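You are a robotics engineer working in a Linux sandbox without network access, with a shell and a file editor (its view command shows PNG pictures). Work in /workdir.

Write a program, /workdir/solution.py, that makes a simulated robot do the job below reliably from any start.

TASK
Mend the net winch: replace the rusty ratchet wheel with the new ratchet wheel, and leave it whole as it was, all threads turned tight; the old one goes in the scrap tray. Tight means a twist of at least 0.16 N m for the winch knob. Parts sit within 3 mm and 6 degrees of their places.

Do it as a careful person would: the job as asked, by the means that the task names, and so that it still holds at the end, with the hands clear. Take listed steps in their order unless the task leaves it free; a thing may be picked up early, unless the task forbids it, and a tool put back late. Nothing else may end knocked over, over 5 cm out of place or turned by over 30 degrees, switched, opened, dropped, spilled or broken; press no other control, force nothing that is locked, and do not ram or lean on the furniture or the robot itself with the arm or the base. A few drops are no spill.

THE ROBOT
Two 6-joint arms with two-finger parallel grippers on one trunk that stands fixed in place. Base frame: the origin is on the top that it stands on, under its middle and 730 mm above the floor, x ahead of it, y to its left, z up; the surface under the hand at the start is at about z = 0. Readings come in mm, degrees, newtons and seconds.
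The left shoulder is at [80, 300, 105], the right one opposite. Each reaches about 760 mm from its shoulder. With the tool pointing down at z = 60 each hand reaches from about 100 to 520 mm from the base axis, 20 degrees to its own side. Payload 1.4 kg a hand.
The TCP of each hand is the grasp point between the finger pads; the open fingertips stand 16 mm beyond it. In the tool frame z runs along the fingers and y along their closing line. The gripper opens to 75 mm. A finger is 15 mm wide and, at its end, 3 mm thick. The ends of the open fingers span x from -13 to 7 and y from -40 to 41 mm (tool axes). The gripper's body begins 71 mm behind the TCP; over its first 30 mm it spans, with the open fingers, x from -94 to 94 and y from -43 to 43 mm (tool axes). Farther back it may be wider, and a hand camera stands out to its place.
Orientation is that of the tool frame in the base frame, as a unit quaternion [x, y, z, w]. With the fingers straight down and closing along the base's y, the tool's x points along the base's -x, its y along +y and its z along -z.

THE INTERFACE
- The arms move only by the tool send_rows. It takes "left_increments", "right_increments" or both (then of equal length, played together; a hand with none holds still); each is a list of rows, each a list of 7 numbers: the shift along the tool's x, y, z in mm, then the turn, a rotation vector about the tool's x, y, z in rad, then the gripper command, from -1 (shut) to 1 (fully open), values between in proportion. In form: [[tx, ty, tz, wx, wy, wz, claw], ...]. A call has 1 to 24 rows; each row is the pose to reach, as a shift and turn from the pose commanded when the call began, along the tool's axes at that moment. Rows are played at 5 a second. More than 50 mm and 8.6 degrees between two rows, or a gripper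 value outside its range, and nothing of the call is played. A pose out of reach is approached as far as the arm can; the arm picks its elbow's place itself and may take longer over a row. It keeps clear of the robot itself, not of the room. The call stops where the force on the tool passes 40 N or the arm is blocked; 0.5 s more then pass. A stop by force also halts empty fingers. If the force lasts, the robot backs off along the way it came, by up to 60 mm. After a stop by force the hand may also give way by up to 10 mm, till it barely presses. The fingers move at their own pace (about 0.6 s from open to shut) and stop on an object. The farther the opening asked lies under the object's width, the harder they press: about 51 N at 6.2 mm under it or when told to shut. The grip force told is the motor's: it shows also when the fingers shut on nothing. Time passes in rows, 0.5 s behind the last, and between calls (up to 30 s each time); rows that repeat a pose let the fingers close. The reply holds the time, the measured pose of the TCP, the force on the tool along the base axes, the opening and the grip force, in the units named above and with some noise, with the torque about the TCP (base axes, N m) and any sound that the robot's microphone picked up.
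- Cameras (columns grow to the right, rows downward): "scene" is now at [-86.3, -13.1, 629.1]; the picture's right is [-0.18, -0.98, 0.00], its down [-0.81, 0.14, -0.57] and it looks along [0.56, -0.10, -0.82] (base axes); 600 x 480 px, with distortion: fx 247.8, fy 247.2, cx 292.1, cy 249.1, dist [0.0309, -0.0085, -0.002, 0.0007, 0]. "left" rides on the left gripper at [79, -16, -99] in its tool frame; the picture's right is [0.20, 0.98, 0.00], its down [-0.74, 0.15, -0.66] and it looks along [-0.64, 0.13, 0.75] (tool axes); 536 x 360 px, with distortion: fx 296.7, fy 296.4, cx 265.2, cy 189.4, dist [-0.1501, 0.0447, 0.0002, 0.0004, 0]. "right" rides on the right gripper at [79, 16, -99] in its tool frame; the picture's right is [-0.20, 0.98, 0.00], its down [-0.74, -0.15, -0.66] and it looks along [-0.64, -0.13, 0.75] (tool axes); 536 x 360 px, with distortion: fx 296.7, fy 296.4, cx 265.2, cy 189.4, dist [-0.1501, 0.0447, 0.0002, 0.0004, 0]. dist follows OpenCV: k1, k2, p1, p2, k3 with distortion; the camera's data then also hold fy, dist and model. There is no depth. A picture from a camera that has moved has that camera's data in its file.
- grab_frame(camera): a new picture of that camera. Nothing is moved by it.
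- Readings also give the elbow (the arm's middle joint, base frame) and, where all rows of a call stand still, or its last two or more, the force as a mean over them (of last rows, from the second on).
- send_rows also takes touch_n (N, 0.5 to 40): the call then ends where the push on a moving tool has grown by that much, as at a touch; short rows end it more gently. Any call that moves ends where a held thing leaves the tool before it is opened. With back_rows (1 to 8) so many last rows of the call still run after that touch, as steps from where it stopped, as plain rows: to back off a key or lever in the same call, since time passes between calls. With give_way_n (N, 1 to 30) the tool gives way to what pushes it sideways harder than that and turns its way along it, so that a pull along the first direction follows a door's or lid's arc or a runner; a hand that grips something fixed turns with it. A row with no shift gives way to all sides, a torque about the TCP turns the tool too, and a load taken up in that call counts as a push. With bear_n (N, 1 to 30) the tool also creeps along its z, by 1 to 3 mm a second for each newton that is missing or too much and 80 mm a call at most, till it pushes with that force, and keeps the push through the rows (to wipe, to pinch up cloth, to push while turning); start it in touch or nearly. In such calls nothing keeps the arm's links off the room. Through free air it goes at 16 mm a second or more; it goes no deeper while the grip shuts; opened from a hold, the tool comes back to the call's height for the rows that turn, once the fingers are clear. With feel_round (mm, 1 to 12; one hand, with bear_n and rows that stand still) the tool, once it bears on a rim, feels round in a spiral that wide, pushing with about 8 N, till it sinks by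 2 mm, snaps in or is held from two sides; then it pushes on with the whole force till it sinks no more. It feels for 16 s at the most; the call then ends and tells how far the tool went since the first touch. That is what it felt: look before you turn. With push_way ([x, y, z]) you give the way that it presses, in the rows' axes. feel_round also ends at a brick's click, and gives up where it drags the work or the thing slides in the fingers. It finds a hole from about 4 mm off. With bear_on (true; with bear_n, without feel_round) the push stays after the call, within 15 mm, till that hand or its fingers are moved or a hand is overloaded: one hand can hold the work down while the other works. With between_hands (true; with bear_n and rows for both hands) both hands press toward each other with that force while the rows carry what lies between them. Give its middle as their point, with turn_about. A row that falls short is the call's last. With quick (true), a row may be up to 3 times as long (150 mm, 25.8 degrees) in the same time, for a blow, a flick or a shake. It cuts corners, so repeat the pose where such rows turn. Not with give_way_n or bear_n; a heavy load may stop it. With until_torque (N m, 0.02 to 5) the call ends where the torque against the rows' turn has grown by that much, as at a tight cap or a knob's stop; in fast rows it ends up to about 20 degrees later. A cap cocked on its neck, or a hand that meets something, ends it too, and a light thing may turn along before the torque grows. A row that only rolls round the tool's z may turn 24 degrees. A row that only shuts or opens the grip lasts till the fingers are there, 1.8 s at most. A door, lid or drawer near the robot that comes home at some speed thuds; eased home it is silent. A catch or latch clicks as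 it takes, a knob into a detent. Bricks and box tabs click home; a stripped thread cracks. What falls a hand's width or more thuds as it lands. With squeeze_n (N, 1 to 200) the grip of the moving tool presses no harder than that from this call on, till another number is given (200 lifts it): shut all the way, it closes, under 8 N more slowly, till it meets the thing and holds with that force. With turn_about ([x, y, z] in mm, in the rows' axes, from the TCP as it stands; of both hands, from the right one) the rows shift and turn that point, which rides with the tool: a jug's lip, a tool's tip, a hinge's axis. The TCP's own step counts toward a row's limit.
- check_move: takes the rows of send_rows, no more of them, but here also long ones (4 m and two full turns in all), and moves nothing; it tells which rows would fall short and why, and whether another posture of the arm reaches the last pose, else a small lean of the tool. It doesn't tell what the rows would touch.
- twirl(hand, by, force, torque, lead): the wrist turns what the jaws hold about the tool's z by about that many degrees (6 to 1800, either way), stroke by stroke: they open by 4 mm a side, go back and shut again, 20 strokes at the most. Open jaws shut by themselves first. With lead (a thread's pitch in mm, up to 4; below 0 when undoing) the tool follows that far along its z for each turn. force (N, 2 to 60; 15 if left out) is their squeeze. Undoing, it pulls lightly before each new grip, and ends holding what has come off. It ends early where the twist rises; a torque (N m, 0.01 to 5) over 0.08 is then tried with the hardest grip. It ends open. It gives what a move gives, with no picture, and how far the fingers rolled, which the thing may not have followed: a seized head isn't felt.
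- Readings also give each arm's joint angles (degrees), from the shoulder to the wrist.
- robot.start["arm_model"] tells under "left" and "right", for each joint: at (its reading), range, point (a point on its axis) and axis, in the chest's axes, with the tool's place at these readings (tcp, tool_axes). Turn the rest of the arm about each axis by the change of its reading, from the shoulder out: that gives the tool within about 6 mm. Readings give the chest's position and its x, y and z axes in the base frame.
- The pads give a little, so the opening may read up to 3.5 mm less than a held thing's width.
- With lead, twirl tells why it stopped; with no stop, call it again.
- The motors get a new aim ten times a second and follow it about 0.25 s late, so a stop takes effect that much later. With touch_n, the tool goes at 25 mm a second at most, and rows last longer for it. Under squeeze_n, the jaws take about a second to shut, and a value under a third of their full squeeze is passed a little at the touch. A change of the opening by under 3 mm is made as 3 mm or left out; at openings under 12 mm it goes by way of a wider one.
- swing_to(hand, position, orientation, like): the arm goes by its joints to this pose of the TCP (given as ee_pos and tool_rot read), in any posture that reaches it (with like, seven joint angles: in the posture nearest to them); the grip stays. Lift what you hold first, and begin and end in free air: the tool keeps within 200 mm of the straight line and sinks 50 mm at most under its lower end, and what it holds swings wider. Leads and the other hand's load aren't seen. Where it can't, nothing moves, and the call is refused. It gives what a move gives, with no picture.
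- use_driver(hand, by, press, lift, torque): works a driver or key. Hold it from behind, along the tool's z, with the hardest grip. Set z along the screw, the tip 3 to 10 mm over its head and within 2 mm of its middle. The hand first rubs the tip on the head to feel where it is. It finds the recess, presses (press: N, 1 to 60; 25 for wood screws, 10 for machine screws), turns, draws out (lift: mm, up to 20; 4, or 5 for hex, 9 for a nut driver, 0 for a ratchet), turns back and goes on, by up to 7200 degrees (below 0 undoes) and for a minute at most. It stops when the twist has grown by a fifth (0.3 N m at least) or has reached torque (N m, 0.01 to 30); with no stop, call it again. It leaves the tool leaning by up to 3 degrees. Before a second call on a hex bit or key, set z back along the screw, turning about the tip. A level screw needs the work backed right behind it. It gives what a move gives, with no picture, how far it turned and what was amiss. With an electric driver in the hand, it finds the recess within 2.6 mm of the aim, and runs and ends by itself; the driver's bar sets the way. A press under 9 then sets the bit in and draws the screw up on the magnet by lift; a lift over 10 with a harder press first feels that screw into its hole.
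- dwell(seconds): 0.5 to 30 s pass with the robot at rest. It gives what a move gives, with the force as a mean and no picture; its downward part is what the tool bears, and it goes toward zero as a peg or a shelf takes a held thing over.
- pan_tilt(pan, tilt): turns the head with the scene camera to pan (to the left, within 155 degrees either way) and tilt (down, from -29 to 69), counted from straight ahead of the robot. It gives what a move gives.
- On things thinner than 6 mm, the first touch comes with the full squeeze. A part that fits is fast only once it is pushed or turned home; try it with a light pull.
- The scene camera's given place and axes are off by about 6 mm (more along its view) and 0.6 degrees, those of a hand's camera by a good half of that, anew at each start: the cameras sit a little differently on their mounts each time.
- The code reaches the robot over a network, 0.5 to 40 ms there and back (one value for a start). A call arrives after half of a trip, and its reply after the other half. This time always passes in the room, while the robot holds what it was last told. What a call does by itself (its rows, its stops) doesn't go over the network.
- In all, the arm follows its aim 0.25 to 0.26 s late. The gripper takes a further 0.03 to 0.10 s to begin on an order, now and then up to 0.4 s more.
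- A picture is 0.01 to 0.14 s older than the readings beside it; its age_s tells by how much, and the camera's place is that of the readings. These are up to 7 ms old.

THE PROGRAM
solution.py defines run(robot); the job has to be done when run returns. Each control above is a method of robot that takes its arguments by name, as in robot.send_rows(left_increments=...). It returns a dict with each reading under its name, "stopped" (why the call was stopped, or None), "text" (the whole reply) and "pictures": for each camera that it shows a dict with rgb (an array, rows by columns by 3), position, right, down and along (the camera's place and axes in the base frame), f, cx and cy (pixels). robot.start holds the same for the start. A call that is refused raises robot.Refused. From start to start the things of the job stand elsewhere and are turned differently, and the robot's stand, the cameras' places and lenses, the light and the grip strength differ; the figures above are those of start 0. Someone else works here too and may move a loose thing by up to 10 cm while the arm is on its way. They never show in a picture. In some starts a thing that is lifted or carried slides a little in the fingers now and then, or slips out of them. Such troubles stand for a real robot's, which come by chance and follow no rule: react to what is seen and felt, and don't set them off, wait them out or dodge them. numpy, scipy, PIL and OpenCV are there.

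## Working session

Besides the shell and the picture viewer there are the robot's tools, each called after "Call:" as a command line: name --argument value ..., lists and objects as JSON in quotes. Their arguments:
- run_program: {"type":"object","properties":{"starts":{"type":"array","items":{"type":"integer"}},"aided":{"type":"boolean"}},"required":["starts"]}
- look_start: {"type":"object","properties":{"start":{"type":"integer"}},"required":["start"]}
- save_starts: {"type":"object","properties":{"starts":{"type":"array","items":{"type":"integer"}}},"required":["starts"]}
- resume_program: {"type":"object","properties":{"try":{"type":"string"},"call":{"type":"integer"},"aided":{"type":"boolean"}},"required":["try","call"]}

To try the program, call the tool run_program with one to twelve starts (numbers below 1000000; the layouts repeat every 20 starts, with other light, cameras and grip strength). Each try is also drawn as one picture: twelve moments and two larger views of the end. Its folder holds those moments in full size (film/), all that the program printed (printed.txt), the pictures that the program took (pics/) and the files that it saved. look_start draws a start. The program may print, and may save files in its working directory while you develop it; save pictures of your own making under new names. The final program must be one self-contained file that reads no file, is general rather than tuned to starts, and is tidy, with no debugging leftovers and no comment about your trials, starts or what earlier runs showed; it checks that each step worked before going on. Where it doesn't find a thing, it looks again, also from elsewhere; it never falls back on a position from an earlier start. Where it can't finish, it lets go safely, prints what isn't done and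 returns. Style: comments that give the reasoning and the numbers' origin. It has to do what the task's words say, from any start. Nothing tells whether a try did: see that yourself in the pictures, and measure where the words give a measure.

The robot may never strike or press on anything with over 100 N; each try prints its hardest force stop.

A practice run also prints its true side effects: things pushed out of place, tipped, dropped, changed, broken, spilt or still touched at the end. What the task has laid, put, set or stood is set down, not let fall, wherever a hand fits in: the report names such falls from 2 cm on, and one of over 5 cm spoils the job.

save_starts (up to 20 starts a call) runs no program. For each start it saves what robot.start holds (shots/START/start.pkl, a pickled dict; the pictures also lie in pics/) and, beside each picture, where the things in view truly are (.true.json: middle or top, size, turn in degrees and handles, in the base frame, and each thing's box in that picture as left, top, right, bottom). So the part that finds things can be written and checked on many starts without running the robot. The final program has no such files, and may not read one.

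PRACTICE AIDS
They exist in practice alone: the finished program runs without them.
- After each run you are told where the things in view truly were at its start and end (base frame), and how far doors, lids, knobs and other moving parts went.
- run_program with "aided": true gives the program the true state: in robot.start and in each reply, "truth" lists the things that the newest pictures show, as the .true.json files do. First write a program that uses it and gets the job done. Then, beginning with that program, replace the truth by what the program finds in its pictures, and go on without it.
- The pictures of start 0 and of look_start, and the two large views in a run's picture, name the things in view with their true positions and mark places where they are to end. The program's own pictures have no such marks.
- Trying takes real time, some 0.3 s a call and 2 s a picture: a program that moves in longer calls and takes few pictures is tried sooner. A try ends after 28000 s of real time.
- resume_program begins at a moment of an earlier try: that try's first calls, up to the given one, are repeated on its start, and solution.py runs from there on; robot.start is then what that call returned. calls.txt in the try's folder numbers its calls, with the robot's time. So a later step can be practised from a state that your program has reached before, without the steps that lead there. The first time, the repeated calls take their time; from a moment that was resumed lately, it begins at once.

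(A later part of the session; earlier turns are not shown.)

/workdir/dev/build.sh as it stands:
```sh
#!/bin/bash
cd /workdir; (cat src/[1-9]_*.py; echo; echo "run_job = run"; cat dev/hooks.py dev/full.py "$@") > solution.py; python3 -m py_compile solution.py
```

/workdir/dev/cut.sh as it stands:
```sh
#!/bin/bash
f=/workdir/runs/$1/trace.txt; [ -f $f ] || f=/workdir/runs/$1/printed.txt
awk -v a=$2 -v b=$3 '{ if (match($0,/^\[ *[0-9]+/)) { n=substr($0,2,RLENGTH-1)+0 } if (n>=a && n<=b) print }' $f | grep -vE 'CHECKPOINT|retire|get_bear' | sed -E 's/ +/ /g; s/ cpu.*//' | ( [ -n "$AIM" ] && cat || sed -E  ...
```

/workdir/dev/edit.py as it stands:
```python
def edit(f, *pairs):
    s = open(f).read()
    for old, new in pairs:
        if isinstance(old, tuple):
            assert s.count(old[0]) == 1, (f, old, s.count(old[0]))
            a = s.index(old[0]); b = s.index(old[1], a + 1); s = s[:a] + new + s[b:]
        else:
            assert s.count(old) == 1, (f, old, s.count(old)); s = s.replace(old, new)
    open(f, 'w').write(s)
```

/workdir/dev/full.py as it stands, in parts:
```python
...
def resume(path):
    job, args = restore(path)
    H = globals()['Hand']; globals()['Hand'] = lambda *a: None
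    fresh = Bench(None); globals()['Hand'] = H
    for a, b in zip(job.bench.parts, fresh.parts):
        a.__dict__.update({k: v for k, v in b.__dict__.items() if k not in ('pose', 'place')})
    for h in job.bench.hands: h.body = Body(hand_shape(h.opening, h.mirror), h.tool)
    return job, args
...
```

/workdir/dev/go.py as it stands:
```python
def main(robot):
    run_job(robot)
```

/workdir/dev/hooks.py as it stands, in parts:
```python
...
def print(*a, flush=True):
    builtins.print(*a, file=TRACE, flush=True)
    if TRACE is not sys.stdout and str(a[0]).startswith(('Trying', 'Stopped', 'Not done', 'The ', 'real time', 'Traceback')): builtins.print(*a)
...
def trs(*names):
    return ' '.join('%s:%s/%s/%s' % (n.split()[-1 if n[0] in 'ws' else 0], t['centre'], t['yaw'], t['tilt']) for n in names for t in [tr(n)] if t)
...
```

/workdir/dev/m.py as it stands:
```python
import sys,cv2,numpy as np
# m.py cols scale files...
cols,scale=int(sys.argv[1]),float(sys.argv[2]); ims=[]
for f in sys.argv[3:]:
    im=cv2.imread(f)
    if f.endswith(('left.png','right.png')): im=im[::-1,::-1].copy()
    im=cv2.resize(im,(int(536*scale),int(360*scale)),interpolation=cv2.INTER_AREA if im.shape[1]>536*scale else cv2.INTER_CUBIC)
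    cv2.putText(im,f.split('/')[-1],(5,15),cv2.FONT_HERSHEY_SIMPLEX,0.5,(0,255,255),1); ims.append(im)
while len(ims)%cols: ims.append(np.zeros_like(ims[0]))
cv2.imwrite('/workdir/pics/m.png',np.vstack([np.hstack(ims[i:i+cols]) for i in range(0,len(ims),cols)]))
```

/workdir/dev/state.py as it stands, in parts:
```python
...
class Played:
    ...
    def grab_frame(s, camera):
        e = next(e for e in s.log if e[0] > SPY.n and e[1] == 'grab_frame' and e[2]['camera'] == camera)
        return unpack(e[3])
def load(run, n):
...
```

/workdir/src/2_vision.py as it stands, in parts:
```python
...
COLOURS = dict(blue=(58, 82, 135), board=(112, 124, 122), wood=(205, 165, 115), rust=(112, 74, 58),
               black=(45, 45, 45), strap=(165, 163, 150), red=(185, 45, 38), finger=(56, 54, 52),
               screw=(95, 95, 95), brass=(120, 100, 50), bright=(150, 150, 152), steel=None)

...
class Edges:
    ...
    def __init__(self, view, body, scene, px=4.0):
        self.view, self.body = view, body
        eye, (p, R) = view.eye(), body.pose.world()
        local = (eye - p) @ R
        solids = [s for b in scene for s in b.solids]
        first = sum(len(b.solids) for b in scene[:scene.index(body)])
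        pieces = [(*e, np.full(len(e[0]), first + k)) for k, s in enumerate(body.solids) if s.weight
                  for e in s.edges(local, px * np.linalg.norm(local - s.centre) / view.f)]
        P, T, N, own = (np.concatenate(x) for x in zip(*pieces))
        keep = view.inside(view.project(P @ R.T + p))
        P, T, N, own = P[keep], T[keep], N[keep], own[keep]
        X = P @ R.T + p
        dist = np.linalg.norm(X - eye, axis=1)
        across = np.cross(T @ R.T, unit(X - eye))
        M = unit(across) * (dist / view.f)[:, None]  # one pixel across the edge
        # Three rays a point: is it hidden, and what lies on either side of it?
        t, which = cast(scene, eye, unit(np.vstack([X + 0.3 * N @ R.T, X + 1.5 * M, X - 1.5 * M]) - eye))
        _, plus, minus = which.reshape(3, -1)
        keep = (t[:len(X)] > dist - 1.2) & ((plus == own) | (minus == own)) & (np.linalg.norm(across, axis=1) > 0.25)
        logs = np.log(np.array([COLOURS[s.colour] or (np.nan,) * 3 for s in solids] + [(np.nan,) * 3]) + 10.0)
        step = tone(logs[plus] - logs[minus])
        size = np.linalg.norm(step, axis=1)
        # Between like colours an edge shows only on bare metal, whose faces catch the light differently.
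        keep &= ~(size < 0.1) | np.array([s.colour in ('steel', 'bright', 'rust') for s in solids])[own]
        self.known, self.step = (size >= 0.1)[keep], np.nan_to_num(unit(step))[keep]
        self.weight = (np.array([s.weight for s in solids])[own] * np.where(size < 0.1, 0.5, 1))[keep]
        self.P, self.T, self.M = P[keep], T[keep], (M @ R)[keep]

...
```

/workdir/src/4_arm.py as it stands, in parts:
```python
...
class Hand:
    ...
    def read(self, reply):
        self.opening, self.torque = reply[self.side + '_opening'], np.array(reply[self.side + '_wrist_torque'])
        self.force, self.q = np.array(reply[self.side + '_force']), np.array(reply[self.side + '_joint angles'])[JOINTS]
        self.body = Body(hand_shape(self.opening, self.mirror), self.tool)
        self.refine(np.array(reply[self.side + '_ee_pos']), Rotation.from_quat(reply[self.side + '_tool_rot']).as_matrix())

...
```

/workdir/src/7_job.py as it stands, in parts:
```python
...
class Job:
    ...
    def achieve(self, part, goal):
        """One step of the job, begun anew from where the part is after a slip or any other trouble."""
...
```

```bash
cd /workdir && python3 - <<'EOF'
import pickle, numpy as np
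np.set_printoptions(suppress=True, precision=2, linewidth=200)
log = pickle.load(open('runs/022_start31/log.pkl','rb'))
for n, name, kw, r in log:
    if 99 <= n <= 106:
        print(n, name, {k: (np.round(v,2).tolist() if 'incr' in k else v) for k,v in kw.items()})
        print('   ', {k: v for k, v in r.items() if k.startswith(('left','clock','stop'))})
        for t in r.get('truth') or []:
            if t['name'] in ('scrap tray','rusty ratchet wheel','strap drum','winch scrap'): print('      ', {k:t[k] for k in t if k in ('name','centre','yaw','tilt')})
EOF
ls runs/022_start31 | head -80; sed -n 95,110p runs/022_start31/calls.txt
```

```text
99 send_rows {'left_increments': [[26.52, 21.47, -25.08, -0.02, -0.0, -0.01, -1.0], [48.97, 40.53, -45.08, -0.02, -0.0, -0.01, -1.0], [41.22, 77.15, -28.87, 0.0, -0.02, 0.01, -1.0], [44.43, 116.42, -15.4, 0.0, -0.02, 0.02, -1.0], [52.51, 154.44, -3.17, -0.0, -0.04, 0.03, -1.0], [65.03, 190.48, 8.05, -0.01, -0.06, 0.05, -1.0], [81.44, 223.95, 18.51, -0.02, -0.09, 0.07, -1.0], [81.44, 223.95, 18.51, -0.02, -0.09, 0.07, -1.0]]}
    {'stopped': None, 'clock': 180.4, 'left_ee_pos': [298.8, 221.2, 94.9], 'left_tool_rot': [0.108, 0.954, -0.06, 0.273], 'left_force': [2.3, -0.6, -0.3], 'left_wrist_torque': [0.01, 0.06, 0.04], 'left_opening': 21.7, 'left_grip_force': 57.3, 'left_joint angles': [16.9, -25.1, 0.0, 134.1, 38.5, 89.0, 4.2], 'left_elbow': [-27.9, 327.1, 343.9], "left joints allow a turn about the tool's z of": [130.0, -120.0]}
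       {'name': 'strap drum', 'centre': [449.0, 133.0, 47.0], 'yaw': -45.0, 'tilt': 0}
       {'name': 'rusty ratchet wheel', 'centre': [302.0, 229.0, 67.0], 'yaw': -104.0, 'tilt': 0}
       {'name': 'winch scrap', 'yaw': -94.0}
       {'name': 'scrap tray', 'centre': [302.0, 226.0, 25.0], 'yaw': -94.0, 'tilt': 0}
100 grab_frame {'camera': 'left'}
    {'stopped': None}
       {'name': 'strap drum', 'centre': [449.0, 133.0, 47.0], 'yaw': -45.0, 'tilt': 0}
       {'name': 'rusty ratchet wheel', 'centre': [302.0, 229.0, 67.0], 'yaw': -104.0, 'tilt': 0}
       {'name': 'winch scrap', 'yaw': -94.0}
       {'name': 'scrap tray', 'centre': [302.0, 226.0, 25.0], 'yaw': -94.0, 'tilt': 0}
101 send_rows {'left_increments': [[10.23, -2.68, 15.34, 0.01, 0.03, 0.01, -1.0], [10.23, -2.68, 15.34, 0.01, 0.03, 0.01, -1.0]]}
    {'stopped': None, 'clock': 181.5, 'left_ee_pos': [300.2, 217.8, 82.4], 'left_tool_rot': [0.117, 0.954, -0.061, 0.27], 'left_force': [0.5, 0.7, -0.2], 'left_wrist_torque': [0.03, 0.04, 0.02], 'left_opening': 21.7, 'left_grip_force': 56.7, 'left_joint angles': [17.4, -23.6, 0.0, 136.0, 35.6, 88.7, 3.7], 'left_elbow': [-21.9, 325.9, 346.9], "left joints allow a turn about the tool's z of": [130.0, -120.0]}
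       {'name': 'strap drum', 'centre': [449.0, 133.0, 47.0], 'yaw': -45.0, 'tilt': 0}
       {'name': 'rusty ratchet wheel', 'centre': [303.0, 226.0, 55.0], 'yaw': -104.0, 'tilt': 1}
       {'name': 'winch scrap', 'yaw': -94.0}
       {'name': 'scrap tray', 'centre': [302.0, 226.0, 25.0], 'yaw': -94.0, 'tilt': 0}
102 send_rows {'left_increments': [[4.17, -0.15, 5.87, -0.0, 0.0, 0.0, -1.0], [7.75, 0.2, 11.19, 0.0, 0.0, 0.0, -1.0], [11.17, 2.58, 16.47, -0.0, -0.0, -0.0, -1.0], [14.75, 2.93, 21.78, -0.0, -0.0, -0.01, -1.0], [18.33, 3.27, 27.09, -0.0, -0.0, -0.01, -1.0], [21.91, 3.62, 32.41, -0.0, -0.0, -0.01, -1.0], [21.91, 3.62, 32.41, -0.0, -0.0, -0.01, -1.0]]}
    {'stopped': None, 'clock': 183.5, 'left_ee_pos': [303.2, 217.0, 51.8], 'left_tool_rot': [0.119, 0.951, -0.065, 0.277], 'left_force': [-2.3, 0.5, 7.9], 'left_wrist_torque': [0.07, 0.35, 0.04], 'left_opening': 21.7, 'left_grip_force': 56.8, 'left_joint angles': [17.1, -22.0, 0.0, 142.5, 26.5, 88.3, 3.4], 'left_elbow': [-15.0, 322.9, 350.0], "left joints allow a turn about the tool's z of": [130.0, -120.0]}
       {'name': 'strap drum', 'centre': [449.0, 133.0, 47.0], 'yaw': -45.0, 'tilt': 0}
       {'name': 'rusty ratchet wheel', 'centre': [307.0, 224.0, 25.0], 'yaw': -105.0, 'tilt': 0}
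       {'name': 'winch scrap', 'yaw': -94.0}
       {'name': 'scrap tray', 'centre': [302.0, 226.0, 24.0], 'yaw': -94.0, 'tilt': 0}
103 send_rows {'left_increments': [[-2.66, -0.34, -7.82, -0.0, 0.01, -0.0, -1.0], [-2.66, -0.34, -7.82, -0.0, 0.01, -0.0, -1.0], [-2.66, -0.34, -7.82, -0.0, 0.01, -0.0, 1.0]]}
    {'stopped': 'stopped in row 2 (left hand): the force on the tool passed its limit at 40 N (the readings are from after the stop); the commanded pose is now the measured one', 'clock': 184.4, 'left_ee_pos': [302.0, 216.7, 50.1], 'left_tool_rot': [0.12, 0.952, -0.065, 0.272], 'left_force': [1.1, -0.7, 0.3], 'left_wrist_torque': [0.01, -0.01, 0.0], 'left_opening': 21.7, 'left_grip_force': 57.0, 'left_joint angles': [17.2, -21.6, 0.0, 142.5, 26.7, 88.1, 3.4], 'left_elbow': [-14.1, 323.0, 351.0], "left joints allow a turn about the tool's z of": [130.0, -120.0], 'stops so far': '1, the hardest at 40 N', 'stopped in row 2 (left hand)': 'the force on the tool passed its limit at 40 N (the readings are from after the stop); the commanded pose is now the measured one'}
       {'name': 'strap drum', 'centre': [449.0, 133.0, 47.0], 'yaw': -45.0, 'tilt': 0}
       {'name': 'rusty ratchet wheel', 'centre': [303.0, 224.0, 25.0], 'yaw': -105.0, 'tilt': 0}
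       {'name': 'winch scrap', 'yaw': -95.0}
       {'name': 'scrap tray', 'centre': [315.0, 225.0, 25.0], 'yaw': -95.0, 'tilt': 0}
104 swing_to {'hand': 'left', 'position': [303.7591703423414, 215.95979577913724, 51.206846971595525], 'like': [17.287379310714474, -21.542155605967167, 0.0, 142.29153444004893, 26.4312440045662, 88.20403011857249, 3.221039842687686], 'orientation': [0.12191039335295714, 0.951376965871561, -0.06507439679307725, 0.2752908419900069]}
    {'stopped': None, 'clock': 185.1, 'left_ee_pos': [302.0, 216.5, 49.9], 'left_tool_rot': [0.12, 0.952, -0.065, 0.272], 'left_force': [-0.4, -0.5, 1.2], 'left_wrist_torque': [-0.1, -0.05, 0.01], 'left_opening': 21.7, 'left_grip_force': 57.1, 'left_joint angles': [17.3, -21.6, 0.0, 142.5, 26.7, 88.1, 3.4], 'left_elbow': [-14.1, 323.0, 351.0], 'stops so far': '1, the hardest at 40 N'}
       {'name': 'strap drum', 'centre': [449.0, 133.0, 47.0], 'yaw': -45.0, 'tilt': 0}
       {'name': 'rusty ratchet wheel', 'centre': [303.0, 224.0, 25.0], 'yaw': -105.0, 'tilt': 0}
       {'name': 'winch scrap', 'yaw': -95.0}
       {'name': 'scrap tray', 'centre': [315.0, 225.0, 25.0], 'yaw': -95.0, 'tilt': 0}
105 send_rows {'left_increments': [[-4.64, -3.27, -24.05, 0.0, -0.01, -0.01, 1.0], [-5.93, -3.12, -44.11, -0.01, -0.01, -0.01, 1.0], [-7.14, -4.41, -64.17, -0.01, -0.01, -0.01, 1.0], [-7.14, -4.41, -64.17, -0.01, -0.01, -0.01, 1.0]]}
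    {'stopped': None, 'clock': 186.4, 'left_ee_pos': [276.3, 222.9, 103.9], 'left_tool_rot': [0.12, 0.95, -0.066, 0.279], 'left_force': [0.2, 1.4, -3.0], 'left_wrist_torque': [-0.03, -0.11, -0.05], 'left_opening': 74.9, 'left_grip_force': 0.1, 'left_joint angles': [17.8, -31.4, 0.0, 135.6, 42.6, 88.6, 3.9], 'left_elbow': [-52.2, 336.0, 330.1], "left joints allow a turn about the tool's z of": [130.0, -120.0], 'stops so far': '1, the hardest at 40 N'}
       {'name': 'strap drum', 'centre': [449.0, 133.0, 47.0], 'yaw': -45.0, 'tilt': 0}
       {'name': 'rusty ratchet wheel', 'centre': [303.0, 224.0, 25.0], 'yaw': -105.0, 'tilt': 0}
       {'name': 'winch scrap', 'yaw': -95.0}
       {'name': 'scrap tray', 'centre': [315.0, 225.0, 25.0], 'yaw': -95.0, 'tilt': 0}
106 grab_frame {'camera': 'left'}
    {'stopped': None}
       {'name': 'strap drum', 'centre': [449.0, 133.0, 47.0], 'yaw': -45.0, 'tilt': 0}
       {'name': 'rusty ratchet wheel', 'centre': [303.0, 224.0, 25.0], 'yaw': -105.0, 'tilt': 0}
       {'name': 'winch scrap', 'yaw': -95.0}
       {'name': 'scrap tray', 'centre': [315.0, 225.0, 25.0], 'yaw': -95.0, 'tilt': 0}
calls.txt
ck_001_achieve.pkl
ck_031_take_off.pkl
ck_064_set_down.pkl
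ck_070_achieve.pkl
ck_080_take_off.pkl
ck_082_set_down.pkl
ck_088_achieve.pkl
ck_095_take_off.pkl
ck_097_set_down.pkl
ck_106_achieve.pkl
ck_119_put_on.pkl
ck_135_slide_home.pkl
ck_143_achieve.pkl
ck_193_put_on.pkl
ck_212_slide_home.pkl
ck_220_achieve.pkl
ck_232_put_on.pkl
ck_263_screw_on.pkl
ck_286_tighten.pkl
dbg_0006_look0.jpg
dbg_0009_look0.jpg
dbg_0011_look0.jpg
dbg_0023_look0.jpg
dbg_0026_look0.jpg
dbg_0028_look0.jpg
dbg_0037_look0.jpg
dbg_0042_look0.jpg
dbg_0047_look0.jpg
dbg_0052_look0.jpg
dbg_0057_look0.jpg
dbg_0064_look0.jpg
dbg_0070_look0.jpg
dbg_0075_look0.jpg
dbg_0077_look0.jpg
dbg_0082_look0.jpg
dbg_0088_look0.jpg
dbg_0091_look0.jpg
dbg_0093_look0.jpg
dbg_0097_look0.jpg
dbg_0100_look0.jpg
dbg_0106_look0.jpg
dbg_0111_look0.jpg
dbg_0113_look0.jpg
dbg_0125_look0.jpg
dbg_0125_look1.jpg
dbg_0129_look0.jpg
dbg_0129_look1.jpg
dbg_0137_look0.jpg
dbg_0142_look0.jpg
dbg_0143_look0.jpg
dbg_0148_look0.jpg
dbg_0150_look0.jpg
dbg_0155_look0.jpg
dbg_0158_look0.jpg
dbg_0160_look0.jpg
dbg_0165_look0.jpg
dbg_0168_look0.jpg
dbg_0170_look0.jpg
dbg_0175_look0.jpg
dbg_0178_look0.jpg
dbg_0180_look0.jpg
dbg_0185_look0.jpg
dbg_0188_look0.jpg
dbg_0190_look0.jpg
dbg_0199_look0.jpg
dbg_0199_look1.jpg
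dbg_0203_look0.jpg
dbg_0203_look1.jpg
dbg_0214_look0.jpg
dbg_0219_look0.jpg
dbg_0220_look0.jpg
dbg_0225_look0.jpg
dbg_0227_look0.jpg
dbg_0238_look0.jpg
dbg_0238_look1.jpg
dbg_0241_look0.jpg
dbg_0241_look1.jpg
dbg_0256_look0.jpg
dbg_0258_look0.jpg
95 175.6 s send_rows
96 178.1 s send_rows
97 178.1 s grab_frame
98 178.3 s check_move
99 180.4 s send_rows
100 180.4 s grab_frame
101 181.5 s send_rows
102 183.5 s send_rows
103 184.4 s send_rows
104 185.1 s swing_to
105 186.4 s send_rows
106 186.4 s grab_frame
107 187.1 s check_move
108 189.0 s send_rows
109 189.0 s check_move
110 190.8 s send_rows
```

```bash
cd /workdir && cat > dev/t_tray.py <<'EOF'
def main(robot):
    for k in range(8):
        r = robot.dwell(seconds=0.5)
        robot.grab_frame(camera='left')
        builtins.print(r['clock'], r['stopped'], r['left_force'], r['left_ee_pos'], trs('scrap tray', 'rusty ratchet wheel'))
EOF
dev/build.sh dev/t_tray.py; cat dev/moves.py; python3 dev/moves.py $(cd runs; ls -d 01[5-9]_* 02*_*) 2>&1 | grep -v " board \[" | head -30
```

```text
import sys, pickle, numpy as np
for run in sys.argv[1:]:
    log = pickle.load(open(f'/workdir/runs/{run}/log.pkl', 'rb')); last = {}
    for n, name, kw, r in log:
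        for t in r.get('truth') or []:
            if 'centre' not in t: continue
            c = np.array(t['centre'], float); k = t['name']
            if k in last and 'plug' not in k and 'lead' not in k:
                n0, c0, y0 = last[k]
                tips = [np.array(r[s + '_ee_pos']) for s in ('left', 'right') if s + '_ee_pos' in r]
                if np.linalg.norm((c - c0)[:2]) > 12 and abs(c[2] - c0[2]) < 2 and (not tips or min(np.linalg.norm(c - p) for p in tips) > 70):
                    print(run, k, 'calls', n0, n, 'clock', r.get('clock'), c0, y0, '->', c, t['yaw'], 'tips', tips)
            last[k] = n, c, t.get('yaw')
    T = {t['name']: t for t in log[0][3]['truth']}
    print(run, 'board', T['winch repair board']['centre'], {k: T[k]['centre'] for k in T if 'lead' in k})
017_start2 new ratchet wheel calls 84 85 clock 159.8 [ 310. -226.   21.] -132.0 -> [ 338. -234.   21.] -135.0 tips [array([266.1, 389.2, 171.7]), array([ 278.3, -230.5,  101.3])]
017_start2 new ratchet wheel calls 85 86 clock None [ 338. -234.   21.] -135.0 -> [ 355. -239.   21.] -137.0 tips []
017_start2 new ratchet wheel calls 86 87 clock None [ 355. -239.   21.] -137.0 -> [ 402. -254.   21.] -139.0 tips []
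018_start11 winch knob calls 213 214 clock 234.1 [218. -10.  18.] 140.0 -> [215. -74.  18.] 141.0 tips [array([199. , -17.6,  56.3]), array([ 255.1, -393.1,  168.2])]
Traceback (most recent call last):
  File "/workdir/dev/moves.py", line 14, in <module>
    T = {t['name']: t for t in log[0][3]['truth']}
                               ~~~~~~~~~^^^^^^^^^
KeyError: 'truth'
```

Call:
resume_program --try "022_start31" --call 102 --aided true

```text
start 31: the program ran to its end; ended at 192 s after 16 calls; force stops 0; side effects: winch ratchet old is still touched; picture: runs/023_start31/film.png
truly, at the start (base frame, mm): winch plate middle [324.0, -11.0, 71.0], turned -98.0 degrees; new ratchet wheel middle [312.0, -258.0, 21.0], turned 79.0 degrees; strap drum middle [327.0, 9.0, 77.0], turned -98.0 degrees; winch crank middle [322.0, -26.0, 117.0], turned -98.0 degrees; winch knob middle [327.0, 9.0, 122.0], turned -98.0 degrees; rusty ratchet wheel middle [327.0, 9.0, 45.0], turned -98.0 degrees; winch scrap top [302.0, 226.0, 15.0], turned -94.0 degrees; scrap tray middle [302.0, 226.0, 25.0], turned -94.0 degrees; blue lead middle [383.0, 520.0, 3.0]; blue plug middle [213.0, 504.0, 7.0], turned 90.0 degrees; winch repair board middle [334.0, -22.0, 5.0], turned -94.0 degrees; yellow lead middle [383.0, 580.0, 3.0]; blue plug middle [213.0, 536.0, 7.0], turned 90.0 degrees; yellow plug middle [213.0, 564.0, 7.0], turned 90.0 degrees; winch leaflet middle [627.0, 23.0, 133.0], turned -89.0 degrees; red lead middle [383.0, 640.0, 3.0]
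truly, at the end (base frame, mm): winch plate middle [324.0, -11.0, 71.0], turned -98.0 degrees; new ratchet wheel middle [312.0, -259.0, 21.0], turned 79.0 degrees; strap drum middle [450.0, 133.0, 47.0], turned -45.0 degrees; winch crank middle [475.0, 108.0, 87.0], turned -45.0 degrees; winch knob middle [427.0, -187.0, 18.0], turned -14.0 degrees; rusty ratchet wheel middle [308.0, 224.0, 25.0], turned -105.0 degrees; winch scrap top [303.0, 225.0, 14.0], turned -94.0 degrees; scrap tray middle [303.0, 225.0, 24.0], turned -94.0 degrees; winch repair board middle [334.0, -23.0, 5.0], turned -94.0 degrees; blue plug middle [213.0, 504.0, 7.0], turned 90.0 degrees; blue lead middle [383.0, 520.0, 3.0]; blue plug middle [213.0, 536.0, 7.0], turned 90.0 degrees; yellow plug middle [213.0, 564.0, 7.0], turned 90.0 degrees; yellow lead middle [383.0, 580.0, 3.0]; winch leaflet middle [627.0, 23.0, 133.0], turned -89.0 degrees; yellow plug middle [213.0, 596.0, 7.0], turned 90.0 degrees
184.5 None [-2.9, 0.0, 8.7] [303.1, 216.9, 51.7] tray:[303.0, 226.0, 24.0]/-94.0/0 rusty:[307.0, 224.0, 25.0]/-105.0/0
185.5 None [-2.3, 0.0, 7.7] [303.2, 216.9, 51.7] tray:[303.0, 225.0, 24.0]/-94.0/0 rusty:[307.0, 224.0, 25.0]/-105.0/0
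186.5 None [-1.7, 0.5, 8.0] [303.3, 216.8, 51.7] tray:[303.0, 225.0, 24.0]/-94.0/0 rusty:[307.0, 224.0, 25.0]/-105.0/0
187.5 None [-1.4, 0.8, 8.1] [303.4, 216.8, 51.7] tray:[303.0, 225.0, 24.0]/-94.0/0 rusty:[307.0, 224.0, 25.0]/-105.0/0
188.6 None [-1.6, 0.4, 8.1] [303.5, 216.8, 51.7] tray:[303.0, 225.0, 24.0]/-94.0/0 rusty:[308.0, 224.0, 25.0]/-105.0/0
189.6 None [-2.7, 0.6, 7.7] [303.8, 216.9, 51.9] tray:[303.0, 225.0, 24.0]/-94.0/0 rusty:[308.0, 224.0, 25.0]/-105.0/0
190.6 None [-2.6, 0.3, 8.0] [303.8, 216.9, 51.9] tray:[303.0, 225.0, 24.0]/-94.0/0 rusty:[308.0, 224.0, 25.0]/-105.0/0
191.6 None [-2.4, -0.5, 6.9] [303.9, 216.9, 51.9] tray:[303.0, 225.0, 24.0]/-94.0/0 rusty:[308.0, 224.0, 25.0]/-105.0/0
real time 33 s, cpu 1 s, calls 16
```

```bash
cd /workdir && dev/cut.sh 022_start31 135 200 220 | grep -v "stops so far"
```

```text
[135 217s] . travel l tip (276.4 401.2 159.5) F (-3 -1 -3) T (0.07 -0.01 0.09) o 74.9 
[135 217s] slide_home Grip(right new wheel off 270 tilt 27) 171.7
[136 219s] . move r tip (330.1 19.3 71.8) F (-0 2 -1) T (-0.06 0.11 -0.03) o 21.7 new w (329.7 17.6 59.6)/171.5/0.6 T-est (-1.7 -8.4 0.0)/0/1
[137 219s] LOOK r d(0.6 0.3 0.1) r(0.0 -0.2 0.1) winch:0.58 new w:0.41
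[137 219s] winch (329.7 17.5 -0.0)/-98.5/0.0 T-est (-2.8 -8.8 0.0)/1/0
[137 219s] new w (330.3 17.6 59.9)/171.7/1.0 T-est (-2.2 -8.5 -0.3)/0/1
[138 220s] . move r tip (330.1 20.3 72.5) F (-3 -2 -4) T (0.07 -0.01 0.01) o 21.7 new w (329.7 18.3 60.5)/171.8/1.0 T-est (-1.7 -9.1 -0.9)/0/1
[138 220s] lower right (329.7 17.5 35.0) 171.7
[139 222s] . move r tip (330.4 20.4 47.5) F (-1 1 1) T (-0.06 0.08 -0.01) o 21.7 new w (330.0 18.3 35.4)/172.0/0.7 T-est (-1.9 -9.2 -0.8)/-0/1
[139 222s] let_go right
[140 223s] . relax r tip (330.7 19.8 47.6) F (-2 -1 -1) T (0.05 -0.05 -0.03) o 74.9 
[141 225s] . move r tip (328.8 -8.1 102.3) F (-0 1 -2) T (0.00 -0.05 -0.05) o 74.9 
[142 225s] LOOK r d(-0.9 0.2 -0.1) r(0.0 0.1 0.1) winch:0.55 new w:0.46
[142 225s] winch (329.9 17.4 -0.0)/-98.6/0.0 T-est (-2.9 -8.7 0.0)/1/0
[142 225s] new w (330.3 17.3 35.0)/172.0/0.0 T-est (-2.3 -8.3 -0.4)/-0/0
[143 225s] LOOK r d(-0.4 -0.3 -0.2) r(-0.1 0.1 0.1) winch:0.57 new w:0.46
[143 225s] winch (329.9 17.5 -0.0)/-98.7/0.0 T-est (-2.8 -8.7 0.0)/1/0
[143 225s] new w (330.3 17.3 35.0)/171.9/0.1 T-est (-2.3 -8.3 -0.4)/0/0
[143 225s] square_up new wheel
[143 225s] achieve drum winch
[143 225s] carry drum winch
[143 225s] take drum winch
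[143 225s] approach drum winch
[143 225s] reach_for drum winch
[143 225s] travel right (277.6 -401.5 160.0) .
[145 229s] . travel r tip (282.4 -398.9 165.4) F (2 -1 2) T (0.05 -0.10 0.08) o 74.9 
[145 229s] travel left (401.4 162.7 125.8) . [[(416.5 156.9 103.6),.],[(431.6 151.1 81.4),.],[(446.7 145.3 59.1),.]]
[147 231s] . travel l tip (400.9 160.7 126.5) F (0 1 2) T (0.01 0.07 -0.08) o 74.9 
[148 231s] LOOK l d(0.2 -0.3 1.5) r(0.1 -0.2 0.0) drum:0.79 crank:0.47
[148 231s] drum (452.3 142.5 10.9)/-45.1/0.0 T-est (-2.3 -9.5 -0.5)/0/0
[149 233s] . move l tip (441.3 146.5 65.9) F (-1 -1 2) T (0.02 0.06 0.09) o 74.9 
[150 233s] LOOK l d(0.4 -0.5 0.5) r(0.0 -0.2 -0.0) drum:0.67 crank:0.37
[150 233s] drum (452.8 142.0 11.0)/-30.9/0.0 T-est (-2.8 -9.0 -0.6)/-14/0
[150 233s] let_go left
[151 235s] . relax l tip (442.0 145.8 67.2) F (-2 1 -0) T (0.03 -0.02 0.04) o 74.9 
[152 236s] . move l tip (409.8 158.5 114.1) F (0 1 -2) T (0.00 -0.07 -0.07) o 74.9 
[152 236s] approach drum winch
[152 236s] reach_for drum winch
[152 236s] travel left (400.6 159.9 125.8) . [[(415.8 154.6 103.5),.],[(431.1 149.4 81.3),.],[(446.4 144.2 59.0),.]]
[154 237s] . travel l tip (401.1 159.9 125.9) F (-0 0 -4) T (-0.05 -0.06 -0.05) o 74.9 
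[155 237s] LOOK l d(-0.4 0.2 -1.1) r(0.2 0.2 0.1) drum:0.79 crank:0.47
[155 237s] drum (451.8 141.4 11.1)/-45.3/0.0 T-est (-1.8 -8.4 -0.7)/0/0
[155 237s] reach_for drum winch
[155 237s] travel left (400.4 161.4 125.9) . [[(415.4 155.6 103.6),.],[(430.5 149.7 81.4),.],[(445.6 143.8 59.1),.]]
[157 239s] . travel l tip (401.0 161.4 125.1) F (3 -2 2) T (0.05 0.05 0.05) o 74.9 
[158 239s] LOOK l d(-0.1 -0.0 -0.4) r(0.1 0.0 0.0) drum:0.80 crank:0.47
[158 239s] drum (451.9 143.3 11.0)/-45.1/0.0 T-est (-1.9 -10.3 -0.6)/0/0
[159 241s] . move l tip (441.5 146.8 65.5) F (-1 -0 2) T (0.04 0.08 0.08) o 74.9 
[160 241s] LOOK l d(0.4 -0.7 1.2) r(-0.0 -0.2 0.1) drum:0.66 crank:0.37
[160 241s] drum (452.3 142.2 10.9)/-30.9/0.0 T-est (-2.3 -9.2 -0.5)/-14/0
[160 241s] let_go left
[161 242s] . relax l tip (442.1 145.7 67.5) F (0 -0 -0) T (0.05 -0.01 0.03) o 74.9 
[162 244s] . move l tip (409.5 158.7 115.3) F (1 1 -3) T (-0.03 -0.09 -0.09) o 74.9 
[162 244s] approach drum winch
[162 244s] reach_for drum winch
[162 244s] travel left (400.1 160.1 125.8) . [[(415.4 154.9 103.5),.],[(430.7 149.6 81.3),.],[(446.0 144.4 59.0),.]]
[164 245s] . travel l tip (399.9 160.6 125.8) F (-0 0 -3) T (-0.04 -0.06 -0.05) o 74.9 
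[165 245s] LOOK l d(-0.7 0.2 -0.7) r(0.2 0.1 0.1) drum:0.79 crank:0.47
[165 245s] drum (451.0 141.9 11.1)/-45.3/0.0 T-est (-1.0 -8.9 -0.7)/0/0
[165 245s] reach_for drum winch
[165 245s] travel left (399.6 161.9 125.9) . [[(414.6 156.0 103.6),.],[(429.7 150.2 81.4),.],[(444.8 144.3 59.1),.]]
[167 246s] . travel l tip (399.5 161.6 126.6) F (2 -2 3) T (0.02 0.09 0.07) o 74.9 
[168 246s] LOOK l d(0.1 -0.2 -0.2) r(0.1 -0.1 0.0) drum:0.80 crank:0.46
[168 246s] drum (451.5 143.2 11.0)/-45.2/0.0 T-est (-1.5 -10.2 -0.6)/0/0
[169 248s] . move l tip (440.8 147.4 65.2) F (-1 -0 2) T (0.04 0.10 0.10) o 74.9 
[170 248s] LOOK l d(0.5 -0.5 0.8) r(-0.0 -0.2 0.1) drum:0.67 crank:0.37
[170 248s] drum (451.8 142.5 11.0)/-30.9/0.0 T-est (-1.8 -9.5 -0.6)/-14/0
[170 248s] let_go left
[171 250s] . relax l tip (441.8 146.4 67.0) F (-1 0 0) T (-0.01 -0.03 0.00) o 74.9 
[172 251s] . move l tip (409.2 159.4 114.3) F (0 1 -3) T (-0.04 -0.06 -0.07) o 74.9 
[172 251s] approach drum winch
[172 251s] reach_for drum winch
[172 251s] travel left (399.6 160.3 125.8) . [[(414.9 155.1 103.5),.],[(430.2 149.9 81.3),.],[(445.5 144.7 59.0),.]]
[174 252s] . travel l tip (400.0 160.7 126.2) F (0 1 -3) T (-0.05 -0.08 -0.05) o 74.9 
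[175 252s] LOOK l d(-0.7 -0.1 -0.8) r(0.2 0.1 0.1) drum:0.80 crank:0.46
[175 252s] drum (450.7 141.5 11.0)/-45.2/0.0 T-est (-0.7 -8.5 -0.6)/0/0
[175 252s] reach_for drum winch
[175 252s] travel left (399.2 161.5 125.9) . [[(414.3 155.6 103.6),.],[(429.3 149.8 81.4),.],[(444.4 143.9 59.1),.]]
[177 253s] . travel l tip (399.4 161.4 125.9) F (4 -3 2) T (0.03 0.10 0.07) o 74.9 
[178 253s] LOOK l d(-0.0 0.1 -0.3) r(0.2 0.0 0.0) drum:0.80 crank:0.46
[178 253s] drum (451.0 143.6 11.0)/-45.2/0.0 T-est (-1.0 -10.6 -0.6)/0/0
[179 256s] . move l tip (440.1 148.1 66.0) F (1 -1 2) T (0.05 0.04 0.05) o 74.9 
[180 256s] LOOK l d(0.7 -0.7 1.2) r(-0.1 -0.3 0.1) drum:0.67 crank:0.36
[180 256s] drum (451.3 142.5 11.0)/-30.9/0.0 T-est (-1.3 -9.5 -0.6)/-14/0
[180 256s] let_go left
[181 257s] . relax l tip (441.1 147.0 67.8) F (-1 -0 0) T (-0.02 -0.03 0.04) o 74.9 
[182 259s] . move l tip (407.7 160.3 115.2) F (0 0 -3) T (-0.06 -0.07 -0.06) o 74.9 
[182 259s] !! take Trouble the fingers do not get hold of the drum
[182 259s] !! carry Trouble the fingers do not get hold of the drum
Trying again: the fingers do not get hold of the drum
[182 259s] free_hands
[182 259s] locate drum
[182 259s] watcher (451.3 142.5 11.0) 90
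[182 259s] watch left (451.3 142.5 11.0) 90
[182 259s] travel left (367.8 176.1 150.0) .
[184 260s] . travel l tip (368.3 175.0 150.3) F (-3 2 -3) T (-0.01 -0.10 0.02) o 74.9 
[185 260s] LOOK l d(2.2 -0.1 0.6) r(0.1 -0.2 0.3) winch:0.69 new w:0.49 drum:0.83 crank:0.46
[185 260s] winch (329.7 17.5 -0.0)/-98.5/0.0 T-est (-2.7 -8.7 0.0)/1/0
[185 260s] drum (452.1 141.3 11.0)/-45.1/0.0 T-est (-2.1 -8.3 -0.6)/0/0
[185 260s] carry drum winch
[185 260s] take drum winch
[185 260s] approach drum winch
[185 260s] reach_for drum winch
[185 260s] travel left (405.8 171.4 125.8) . [[(419.3 162.6 103.6),.],[(432.9 153.8 81.3),.],[(446.4 145.0 59.1),.]]
[187 262s] . travel l tip (405.3 172.3 126.3) F (3 -2 1) T (0.04 0.07 0.07) o 74.9 
[188 262s] LOOK l d(-0.9 0.1 -1.5) r(0.2 0.2 0.2) drum:0.80 crank:0.46
[188 262s] drum (452.8 143.4 11.1)/-44.7/0.0 T-est (-2.8 -10.4 -0.7)/-0/0
[189 264s] . move l tip (443.3 149.3 64.7) F (0 1 2) T (0.02 0.08 -0.07) o 74.9 
[190 264s] LOOK l d(-0.1 -0.3 0.8) r(0.1 -0.1 0.2) drum:0.67 crank:0.40
[190 264s] drum (450.7 140.8 10.9)/-44.8/0.0 T-est (-0.7 -7.8 -0.5)/-0/0
[191 265s] . move l tip (458.8 136.6 37.3) F (-0 1 1) T (0.02 0.09 -0.04) o 74.9 
[192 267s] . shut l tip (458.8 136.3 37.3) F (-2 2 5) T (-0.05 0.24 -0.04) o 53.6 
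[193 268s] . move l tip (460.0 136.9 61.2) F (1 -1 -8) T (-0.01 -0.06 0.03) o 53.6 drum (452.2 142.1 34.8)/-44.9/0.3 T-est (-3.1 -9.0 -3.4)/-1/1
[193 268s] put_on Grip(left drum off 12 tilt 36)
[193 268s] thread_on Grip(left drum off 12 tilt 36) -98.5
[193 268s] travel left (330.3 8.1 173.3) .
[195 271s] . travel l tip (329.8 5.4 173.3) F (4 -4 -3) T (0.11 0.06 0.03) o 53.6 drum (329.2 14.8 147.0)/-98.6/0.2 T-est (-3.2 -8.7 -3.6)/-0/1
[195 271s] watch right (329.7 17.5 -0.0)
[195 271s] travel right (199.4 -56.8 150.0) .
[197 274s] . travel r tip (197.4 -59.3 145.6) F (-2 -2 -3) T (-0.01 0.11 -0.04) o 74.9 
[199 274s] LOOK l d(-0.2 -1.4 -2.2) r(0.3 -0.1 0.2) r d(-1.6 1.2 0.3) r(-0.2 0.2 0.3) drum:0.62 crank:0.45 winch:0.57 new w:0.42
[199 274s] drum (328.8 13.3 144.7)/-99.2/0.3 T-est (-1.7 -8.1 -1.3)/0/1
[199 274s] winch (330.0 17.5 -0.0)/-98.4/0.0 T-est (-3.1 -8.7 0.0)/0/0
[200 275s] . move l tip (333.0 7.7 172.1) F (5 -4 -1) T (0.12 -0.07 -0.01) o 53.6 drum (332.1 16.9 145.6)/-98.6/0.2 T-est (-3.0 -8.9 -1.2)/-0/1
```

```bash
cd /workdir && python3 dev/m.py 2 0.8 runs/022_start31/dbg_0148_look0.jpg runs/022_start31/dbg_0150_look0.jpg; cat dev/replay.py dev/vreg.py
```

```text
# replay.py RUN script.py : runs the present code against the recorded replies of a run (in /tmp/replay)
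import sys, os, glob, pickle, cv2
rundir, script = os.path.abspath(sys.argv[1]), os.path.abspath(sys.argv[2])
log = pickle.load(open(rundir + '/log.pkl', 'rb'))
def unpack(r):
    r = dict(r); r['pictures'] = {c: {**p, 'rgb': cv2.imdecode(p['rgb'], 1)} for c, p in r.get('pictures', {}).items()}
    return r
class Played:
    class Refused(Exception): pass
    start = unpack(log[0][3])
    def __getattr__(s, name):
        def call(**kw):
            rest = [e for e in log if e[0] > SPY.n]
            if name == 'check_move' and (not rest or rest[0][1] != name): SPY.n -= 1; return {'text': 'every row is in reach'}
            while rest and rest[0][1] == 'check_move' and name != 'check_move': SPY.n += 1; rest.pop(0)
            if not rest or rest[0][1] != name: print('REPLAY ENDS at', SPY.n, name); os._exit(0)
            return unpack(rest[0][3])
        return call
WD = os.environ.get('WD', '/tmp/replay'); os.makedirs(WD, exist_ok=True); [os.remove(f) for f in glob.glob(WD + '/*')]; os.chdir(WD)
for f in sorted(glob.glob(os.environ.get('SRC', '/workdir/src') + '/[1-9]_*.py')): exec(compile(open(f).read(), f, 'exec'))
run_job = run
for f in ('/workdir/dev/hooks.py', '/workdir/dev/full.py', script): exec(compile(open(f).read(), f, 'exec'))
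run(Played())
# replays recorded looks with the present code: supports, and errors of the parts relative to the plate's
exec(open('/workdir/dev/state.py').read())
snap = lambda *a, **k: None
say = lambda *a: None
rows = []
for d in sorted(glob.glob('/workdir/looks/*')):
    run = os.path.basename(d)
    for f in sorted(glob.glob(d + '/ck_look_*.pkl')):
        n = int(f[-7:-4]); bench, hands, seek = load(run, n)
        dist = [round(float(np.linalg.norm(bench.plate.at() + 60 * UP - h.camera.world()[0]))) for h in hands]
        seen = _look(bench, *hands, seek=seek)
        bodies = list(dict.fromkeys(e.body for e in LAST))
        rows.append((run, n, seek and seek.name, dist, {b.name: (round(float(support(LAST, b)), 2), b in seen, b.place, bool(b.place == 'loose' and bench.in_tray(b.at()))) for b in bodies}))
pickle.dump(rows, open('/tmp/vreg.pkl', 'wb'))
from collections import defaultdict
S = defaultdict(list)
for run, n, seek, dist, r in rows:
    for k, (s, ok, place, tray) in r.items():
        S[k, 'tray' if tray and k != 'scrap tray' else place].append(s)
        if not ok and (k in (seek, 'winch') or place == 'hand'): builtins.print('unseen', run, n, k, place, s, dist)
for k, s in sorted(S.items(), key=str): builtins.print(k, len(s), np.percentile(s, [0, 5, 25, 50, 95]).round(2))
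```

View /workdir/pics/m.png

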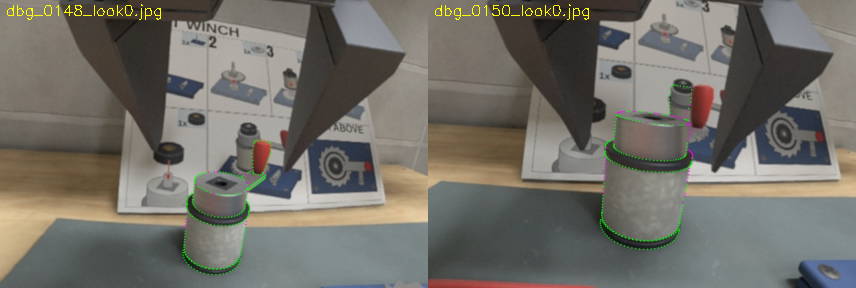

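```bash
cd /workdir && python3 dev/vreg.py > /tmp/vreg_before.txt 2>&1; python3 - <<'EOF'
exec(open('/workdir/dev/edit.py').read())
edit('src/2_vision.py',
 ("screw=(95, 95, 95), brass=(120, 100, 50), bright=(150, 150, 152), steel=None)",
  "screw=(95, 95, 95), brass=(120, 100, 50), bright=(150, 150, 152), wall=(170, 168, 160),\n               steel=(np.nan,) * 3)"),
 ("np.array([COLOURS[s.colour] or (np.nan,) * 3 for s in solids] + [(np.nan,) * 3])",
  "np.array([COLOURS[s.colour] for s in solids] + [COLOURS['wall']])"))
EOF
python3 dev/vreg.py > /tmp/vreg_after.txt 2>&1; cat /tmp/vreg_before.txt; echo; cat /tmp/vreg_after.txt; python3 dev/replay.py runs/022_start31 dev/go.py 2>&1 | grep -E "^\[1(48|50)|REPLAY" | cut -c1-200
```

```text
unseen 018_start11 214 knob loose 0.0 [222]
unseen 018_start15 124 winch loose 0.07 [334]
unseen 018_start15 303 rusty wheel loose 0.01 [284]
unseen 018_start15 309 rusty wheel loose 0.0 [227]
unseen 018_start15 317 rusty wheel loose 0.01 [412]
unseen 018_start19 108 new wheel loose 0.03 [288]
unseen 018_start19 114 new wheel loose 0.03 [289]
unseen 018_start19 117 new wheel loose 0.06 [267]
unseen 018_start19 124 new wheel loose 0.01 [292]
('crank', 'winch') 335 [0.3  0.38 0.44 0.46 0.53]
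('drum', 'hand') 43 [0.41 0.61 0.64 0.66 0.71]
('drum', 'loose') 39 [0.67 0.69 0.73 0.76 0.81]
('drum', 'winch') 258 [0.56 0.62 0.66 0.69 0.75]
('knob', 'hand') 32 [0.52 0.53 0.59 0.62 0.7 ]
('knob', 'loose') 42 [0.   0.61 0.66 0.7  0.82]
('knob', 'winch') 174 [0.07 0.4  0.5  0.55 0.63]
('new wheel', 'hand') 30 [0.39 0.39 0.41 0.44 0.49]
('new wheel', 'loose') 34 [0.01 0.03 0.4  0.42 0.49]
('new wheel', 'winch') 180 [0.34 0.39 0.45 0.47 0.52]
('rusty wheel', 'hand') 25 [0.4  0.42 0.45 0.48 0.55]
('rusty wheel', 'loose') 3 [0.   0.   0.   0.01 0.01]
('rusty wheel', 'tray') 25 [0.32 0.32 0.42 0.44 0.49]
('rusty wheel', 'winch') 148 [0.37 0.41 0.48 0.55 0.74]
('scrap tray', 'loose') 12 [0.42 0.44 0.49 0.58 0.72]
('winch', 'loose') 395 [0.07 0.46 0.54 0.6  0.79]

unseen 018_start11 214 knob loose 0.0 [222]
unseen 018_start15 124 winch loose 0.07 [334]
unseen 018_start15 303 rusty wheel loose 0.01 [284]
unseen 018_start15 309 rusty wheel loose 0.0 [227]
unseen 018_start15 317 rusty wheel loose 0.01 [412]
unseen 018_start19 108 new wheel loose 0.03 [288]
unseen 018_start19 114 new wheel loose 0.03 [289]
unseen 018_start19 117 new wheel loose 0.06 [267]
unseen 018_start19 124 new wheel loose 0.01 [292]
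('crank', 'winch') 335 [0.29 0.39 0.44 0.47 0.53]
('drum', 'hand') 43 [0.41 0.62 0.64 0.66 0.71]
('drum', 'loose') 39 [0.67 0.69 0.73 0.76 0.81]
('drum', 'winch') 258 [0.56 0.62 0.66 0.69 0.75]
('knob', 'hand') 32 [0.52 0.54 0.59 0.62 0.7 ]
('knob', 'loose') 42 [0.   0.61 0.66 0.7  0.82]
('knob', 'winch') 174 [0.07 0.4  0.5  0.55 0.63]
('new wheel', 'hand') 30 [0.39 0.39 0.41 0.44 0.49]
('new wheel', 'loose') 34 [0.01 0.03 0.4  0.42 0.49]
('new wheel', 'winch') 180 [0.34 0.39 0.45 0.47 0.52]
('rusty wheel', 'hand') 25 [0.4  0.42 0.45 0.48 0.55]
('rusty wheel', 'loose') 3 [0.   0.   0.   0.01 0.01]
('rusty wheel', 'tray') 25 [0.32 0.32 0.42 0.44 0.49]
('rusty wheel', 'winch') 148 [0.37 0.41 0.48 0.55 0.74]
('scrap tray', 'loose') 12 [0.42 0.44 0.49 0.58 0.72]
('winch', 'loose') 395 [0.07 0.46 0.55 0.6  0.79]
REPLAY ENDS at 21 grab_frame
```

```bash
cd /workdir && cat > dev/t_rep.py <<'EOF'
def main(robot):
    job, args = resume(os.environ['CK'])
    job.achieve(*args)
EOF
CK=/workdir/runs/022_start31/ck_143_achieve.pkl python3 dev/replay.py runs/022_start31 dev/t_rep.py 2>&1 | grep -E "LOOK|drum \(|REPLAY|Error" | cut -c1-200; cat dev/state.py
```

```text
[148 231s]      LOOK l d(0.2 -0.3 1.5) r(0.1 -0.2 0.0) drum:0.79 crank:0.47 cpu 0.3
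[148 231s]              drum (452.3 142.5 10.9)/-45.1/0.0 T-est (-2.3 -9.5 -0.5)/0/0
[150 233s]     LOOK l d(-0.4 -0.2 0.4) r(0.1 -0.0 -0.0) drum:0.67 crank:0.36 cpu 0.6
[150 233s]             drum (451.8 142.4 10.9)/-45.1/0.0 T-est (-1.8 -9.4 -0.5)/0/0
REPLAY ENDS at 154 send_rows
# loads the present code; load(run, n) gives (bench, hands, seek) as before the look at call n+1
import sys, os, glob, pickle, cv2, builtins
for f in sorted(glob.glob(os.environ.get('SRC', '/workdir/src') + '/[1-9]_*.py')): exec(compile(open(f).read(), f, 'exec'))
WD = '/tmp'; run_job = run
for f in ('/workdir/dev/hooks.py', '/workdir/dev/full.py'): exec(compile(open(f).read(), f, 'exec'))
LOGS = {}
def unpack(r):
    r = dict(r); r['pictures'] = {c: {**p, 'rgb': cv2.imdecode(p['rgb'], 1)} for c, p in r.get('pictures', {}).items()}
    return r
class Played:
    class Refused(Exception): pass
    def __init__(s, log): s.log, s.start = log, unpack(log[0][3])
    def check_move(s, **kw): SPY.n -= 1; return {'text': 'every row is in reach'}
    def grab_frame(s, camera):
        e = next(e for e in s.log if e[0] > SPY.n and e[1] == 'grab_frame' and e[2]['camera'] == camera)
        return unpack(e[3])
def load(run, n):
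    global SPY
    if run not in LOGS: LOGS.clear(); LOGS[run] = pickle.load(open(f'/workdir/runs/{run}/log.pkl', 'rb'))
    SPY = Spy(Played(LOGS[run]))
    bench, hands, seek = restore(f'/workdir/looks/{run}/ck_look_{n:03d}.pkl')
    SPY.truth = [e[3]['truth'] for e in LOGS[run] if e[0] <= n + 1 and e[3].get('truth')][-1]
    H = globals()['Hand']; globals()['Hand'] = lambda *a: None
    fresh = Bench(None); globals()['Hand'] = H
    for a, b in zip(bench.parts, fresh.parts):
        a.__dict__.update({k: v for k, v in b.__dict__.items() if k not in ('pose', 'place')})
    for h in bench.hands: h.body = Body(hand_shape(h.opening, h.mirror), h.tool)
    return bench, hands, seek
```

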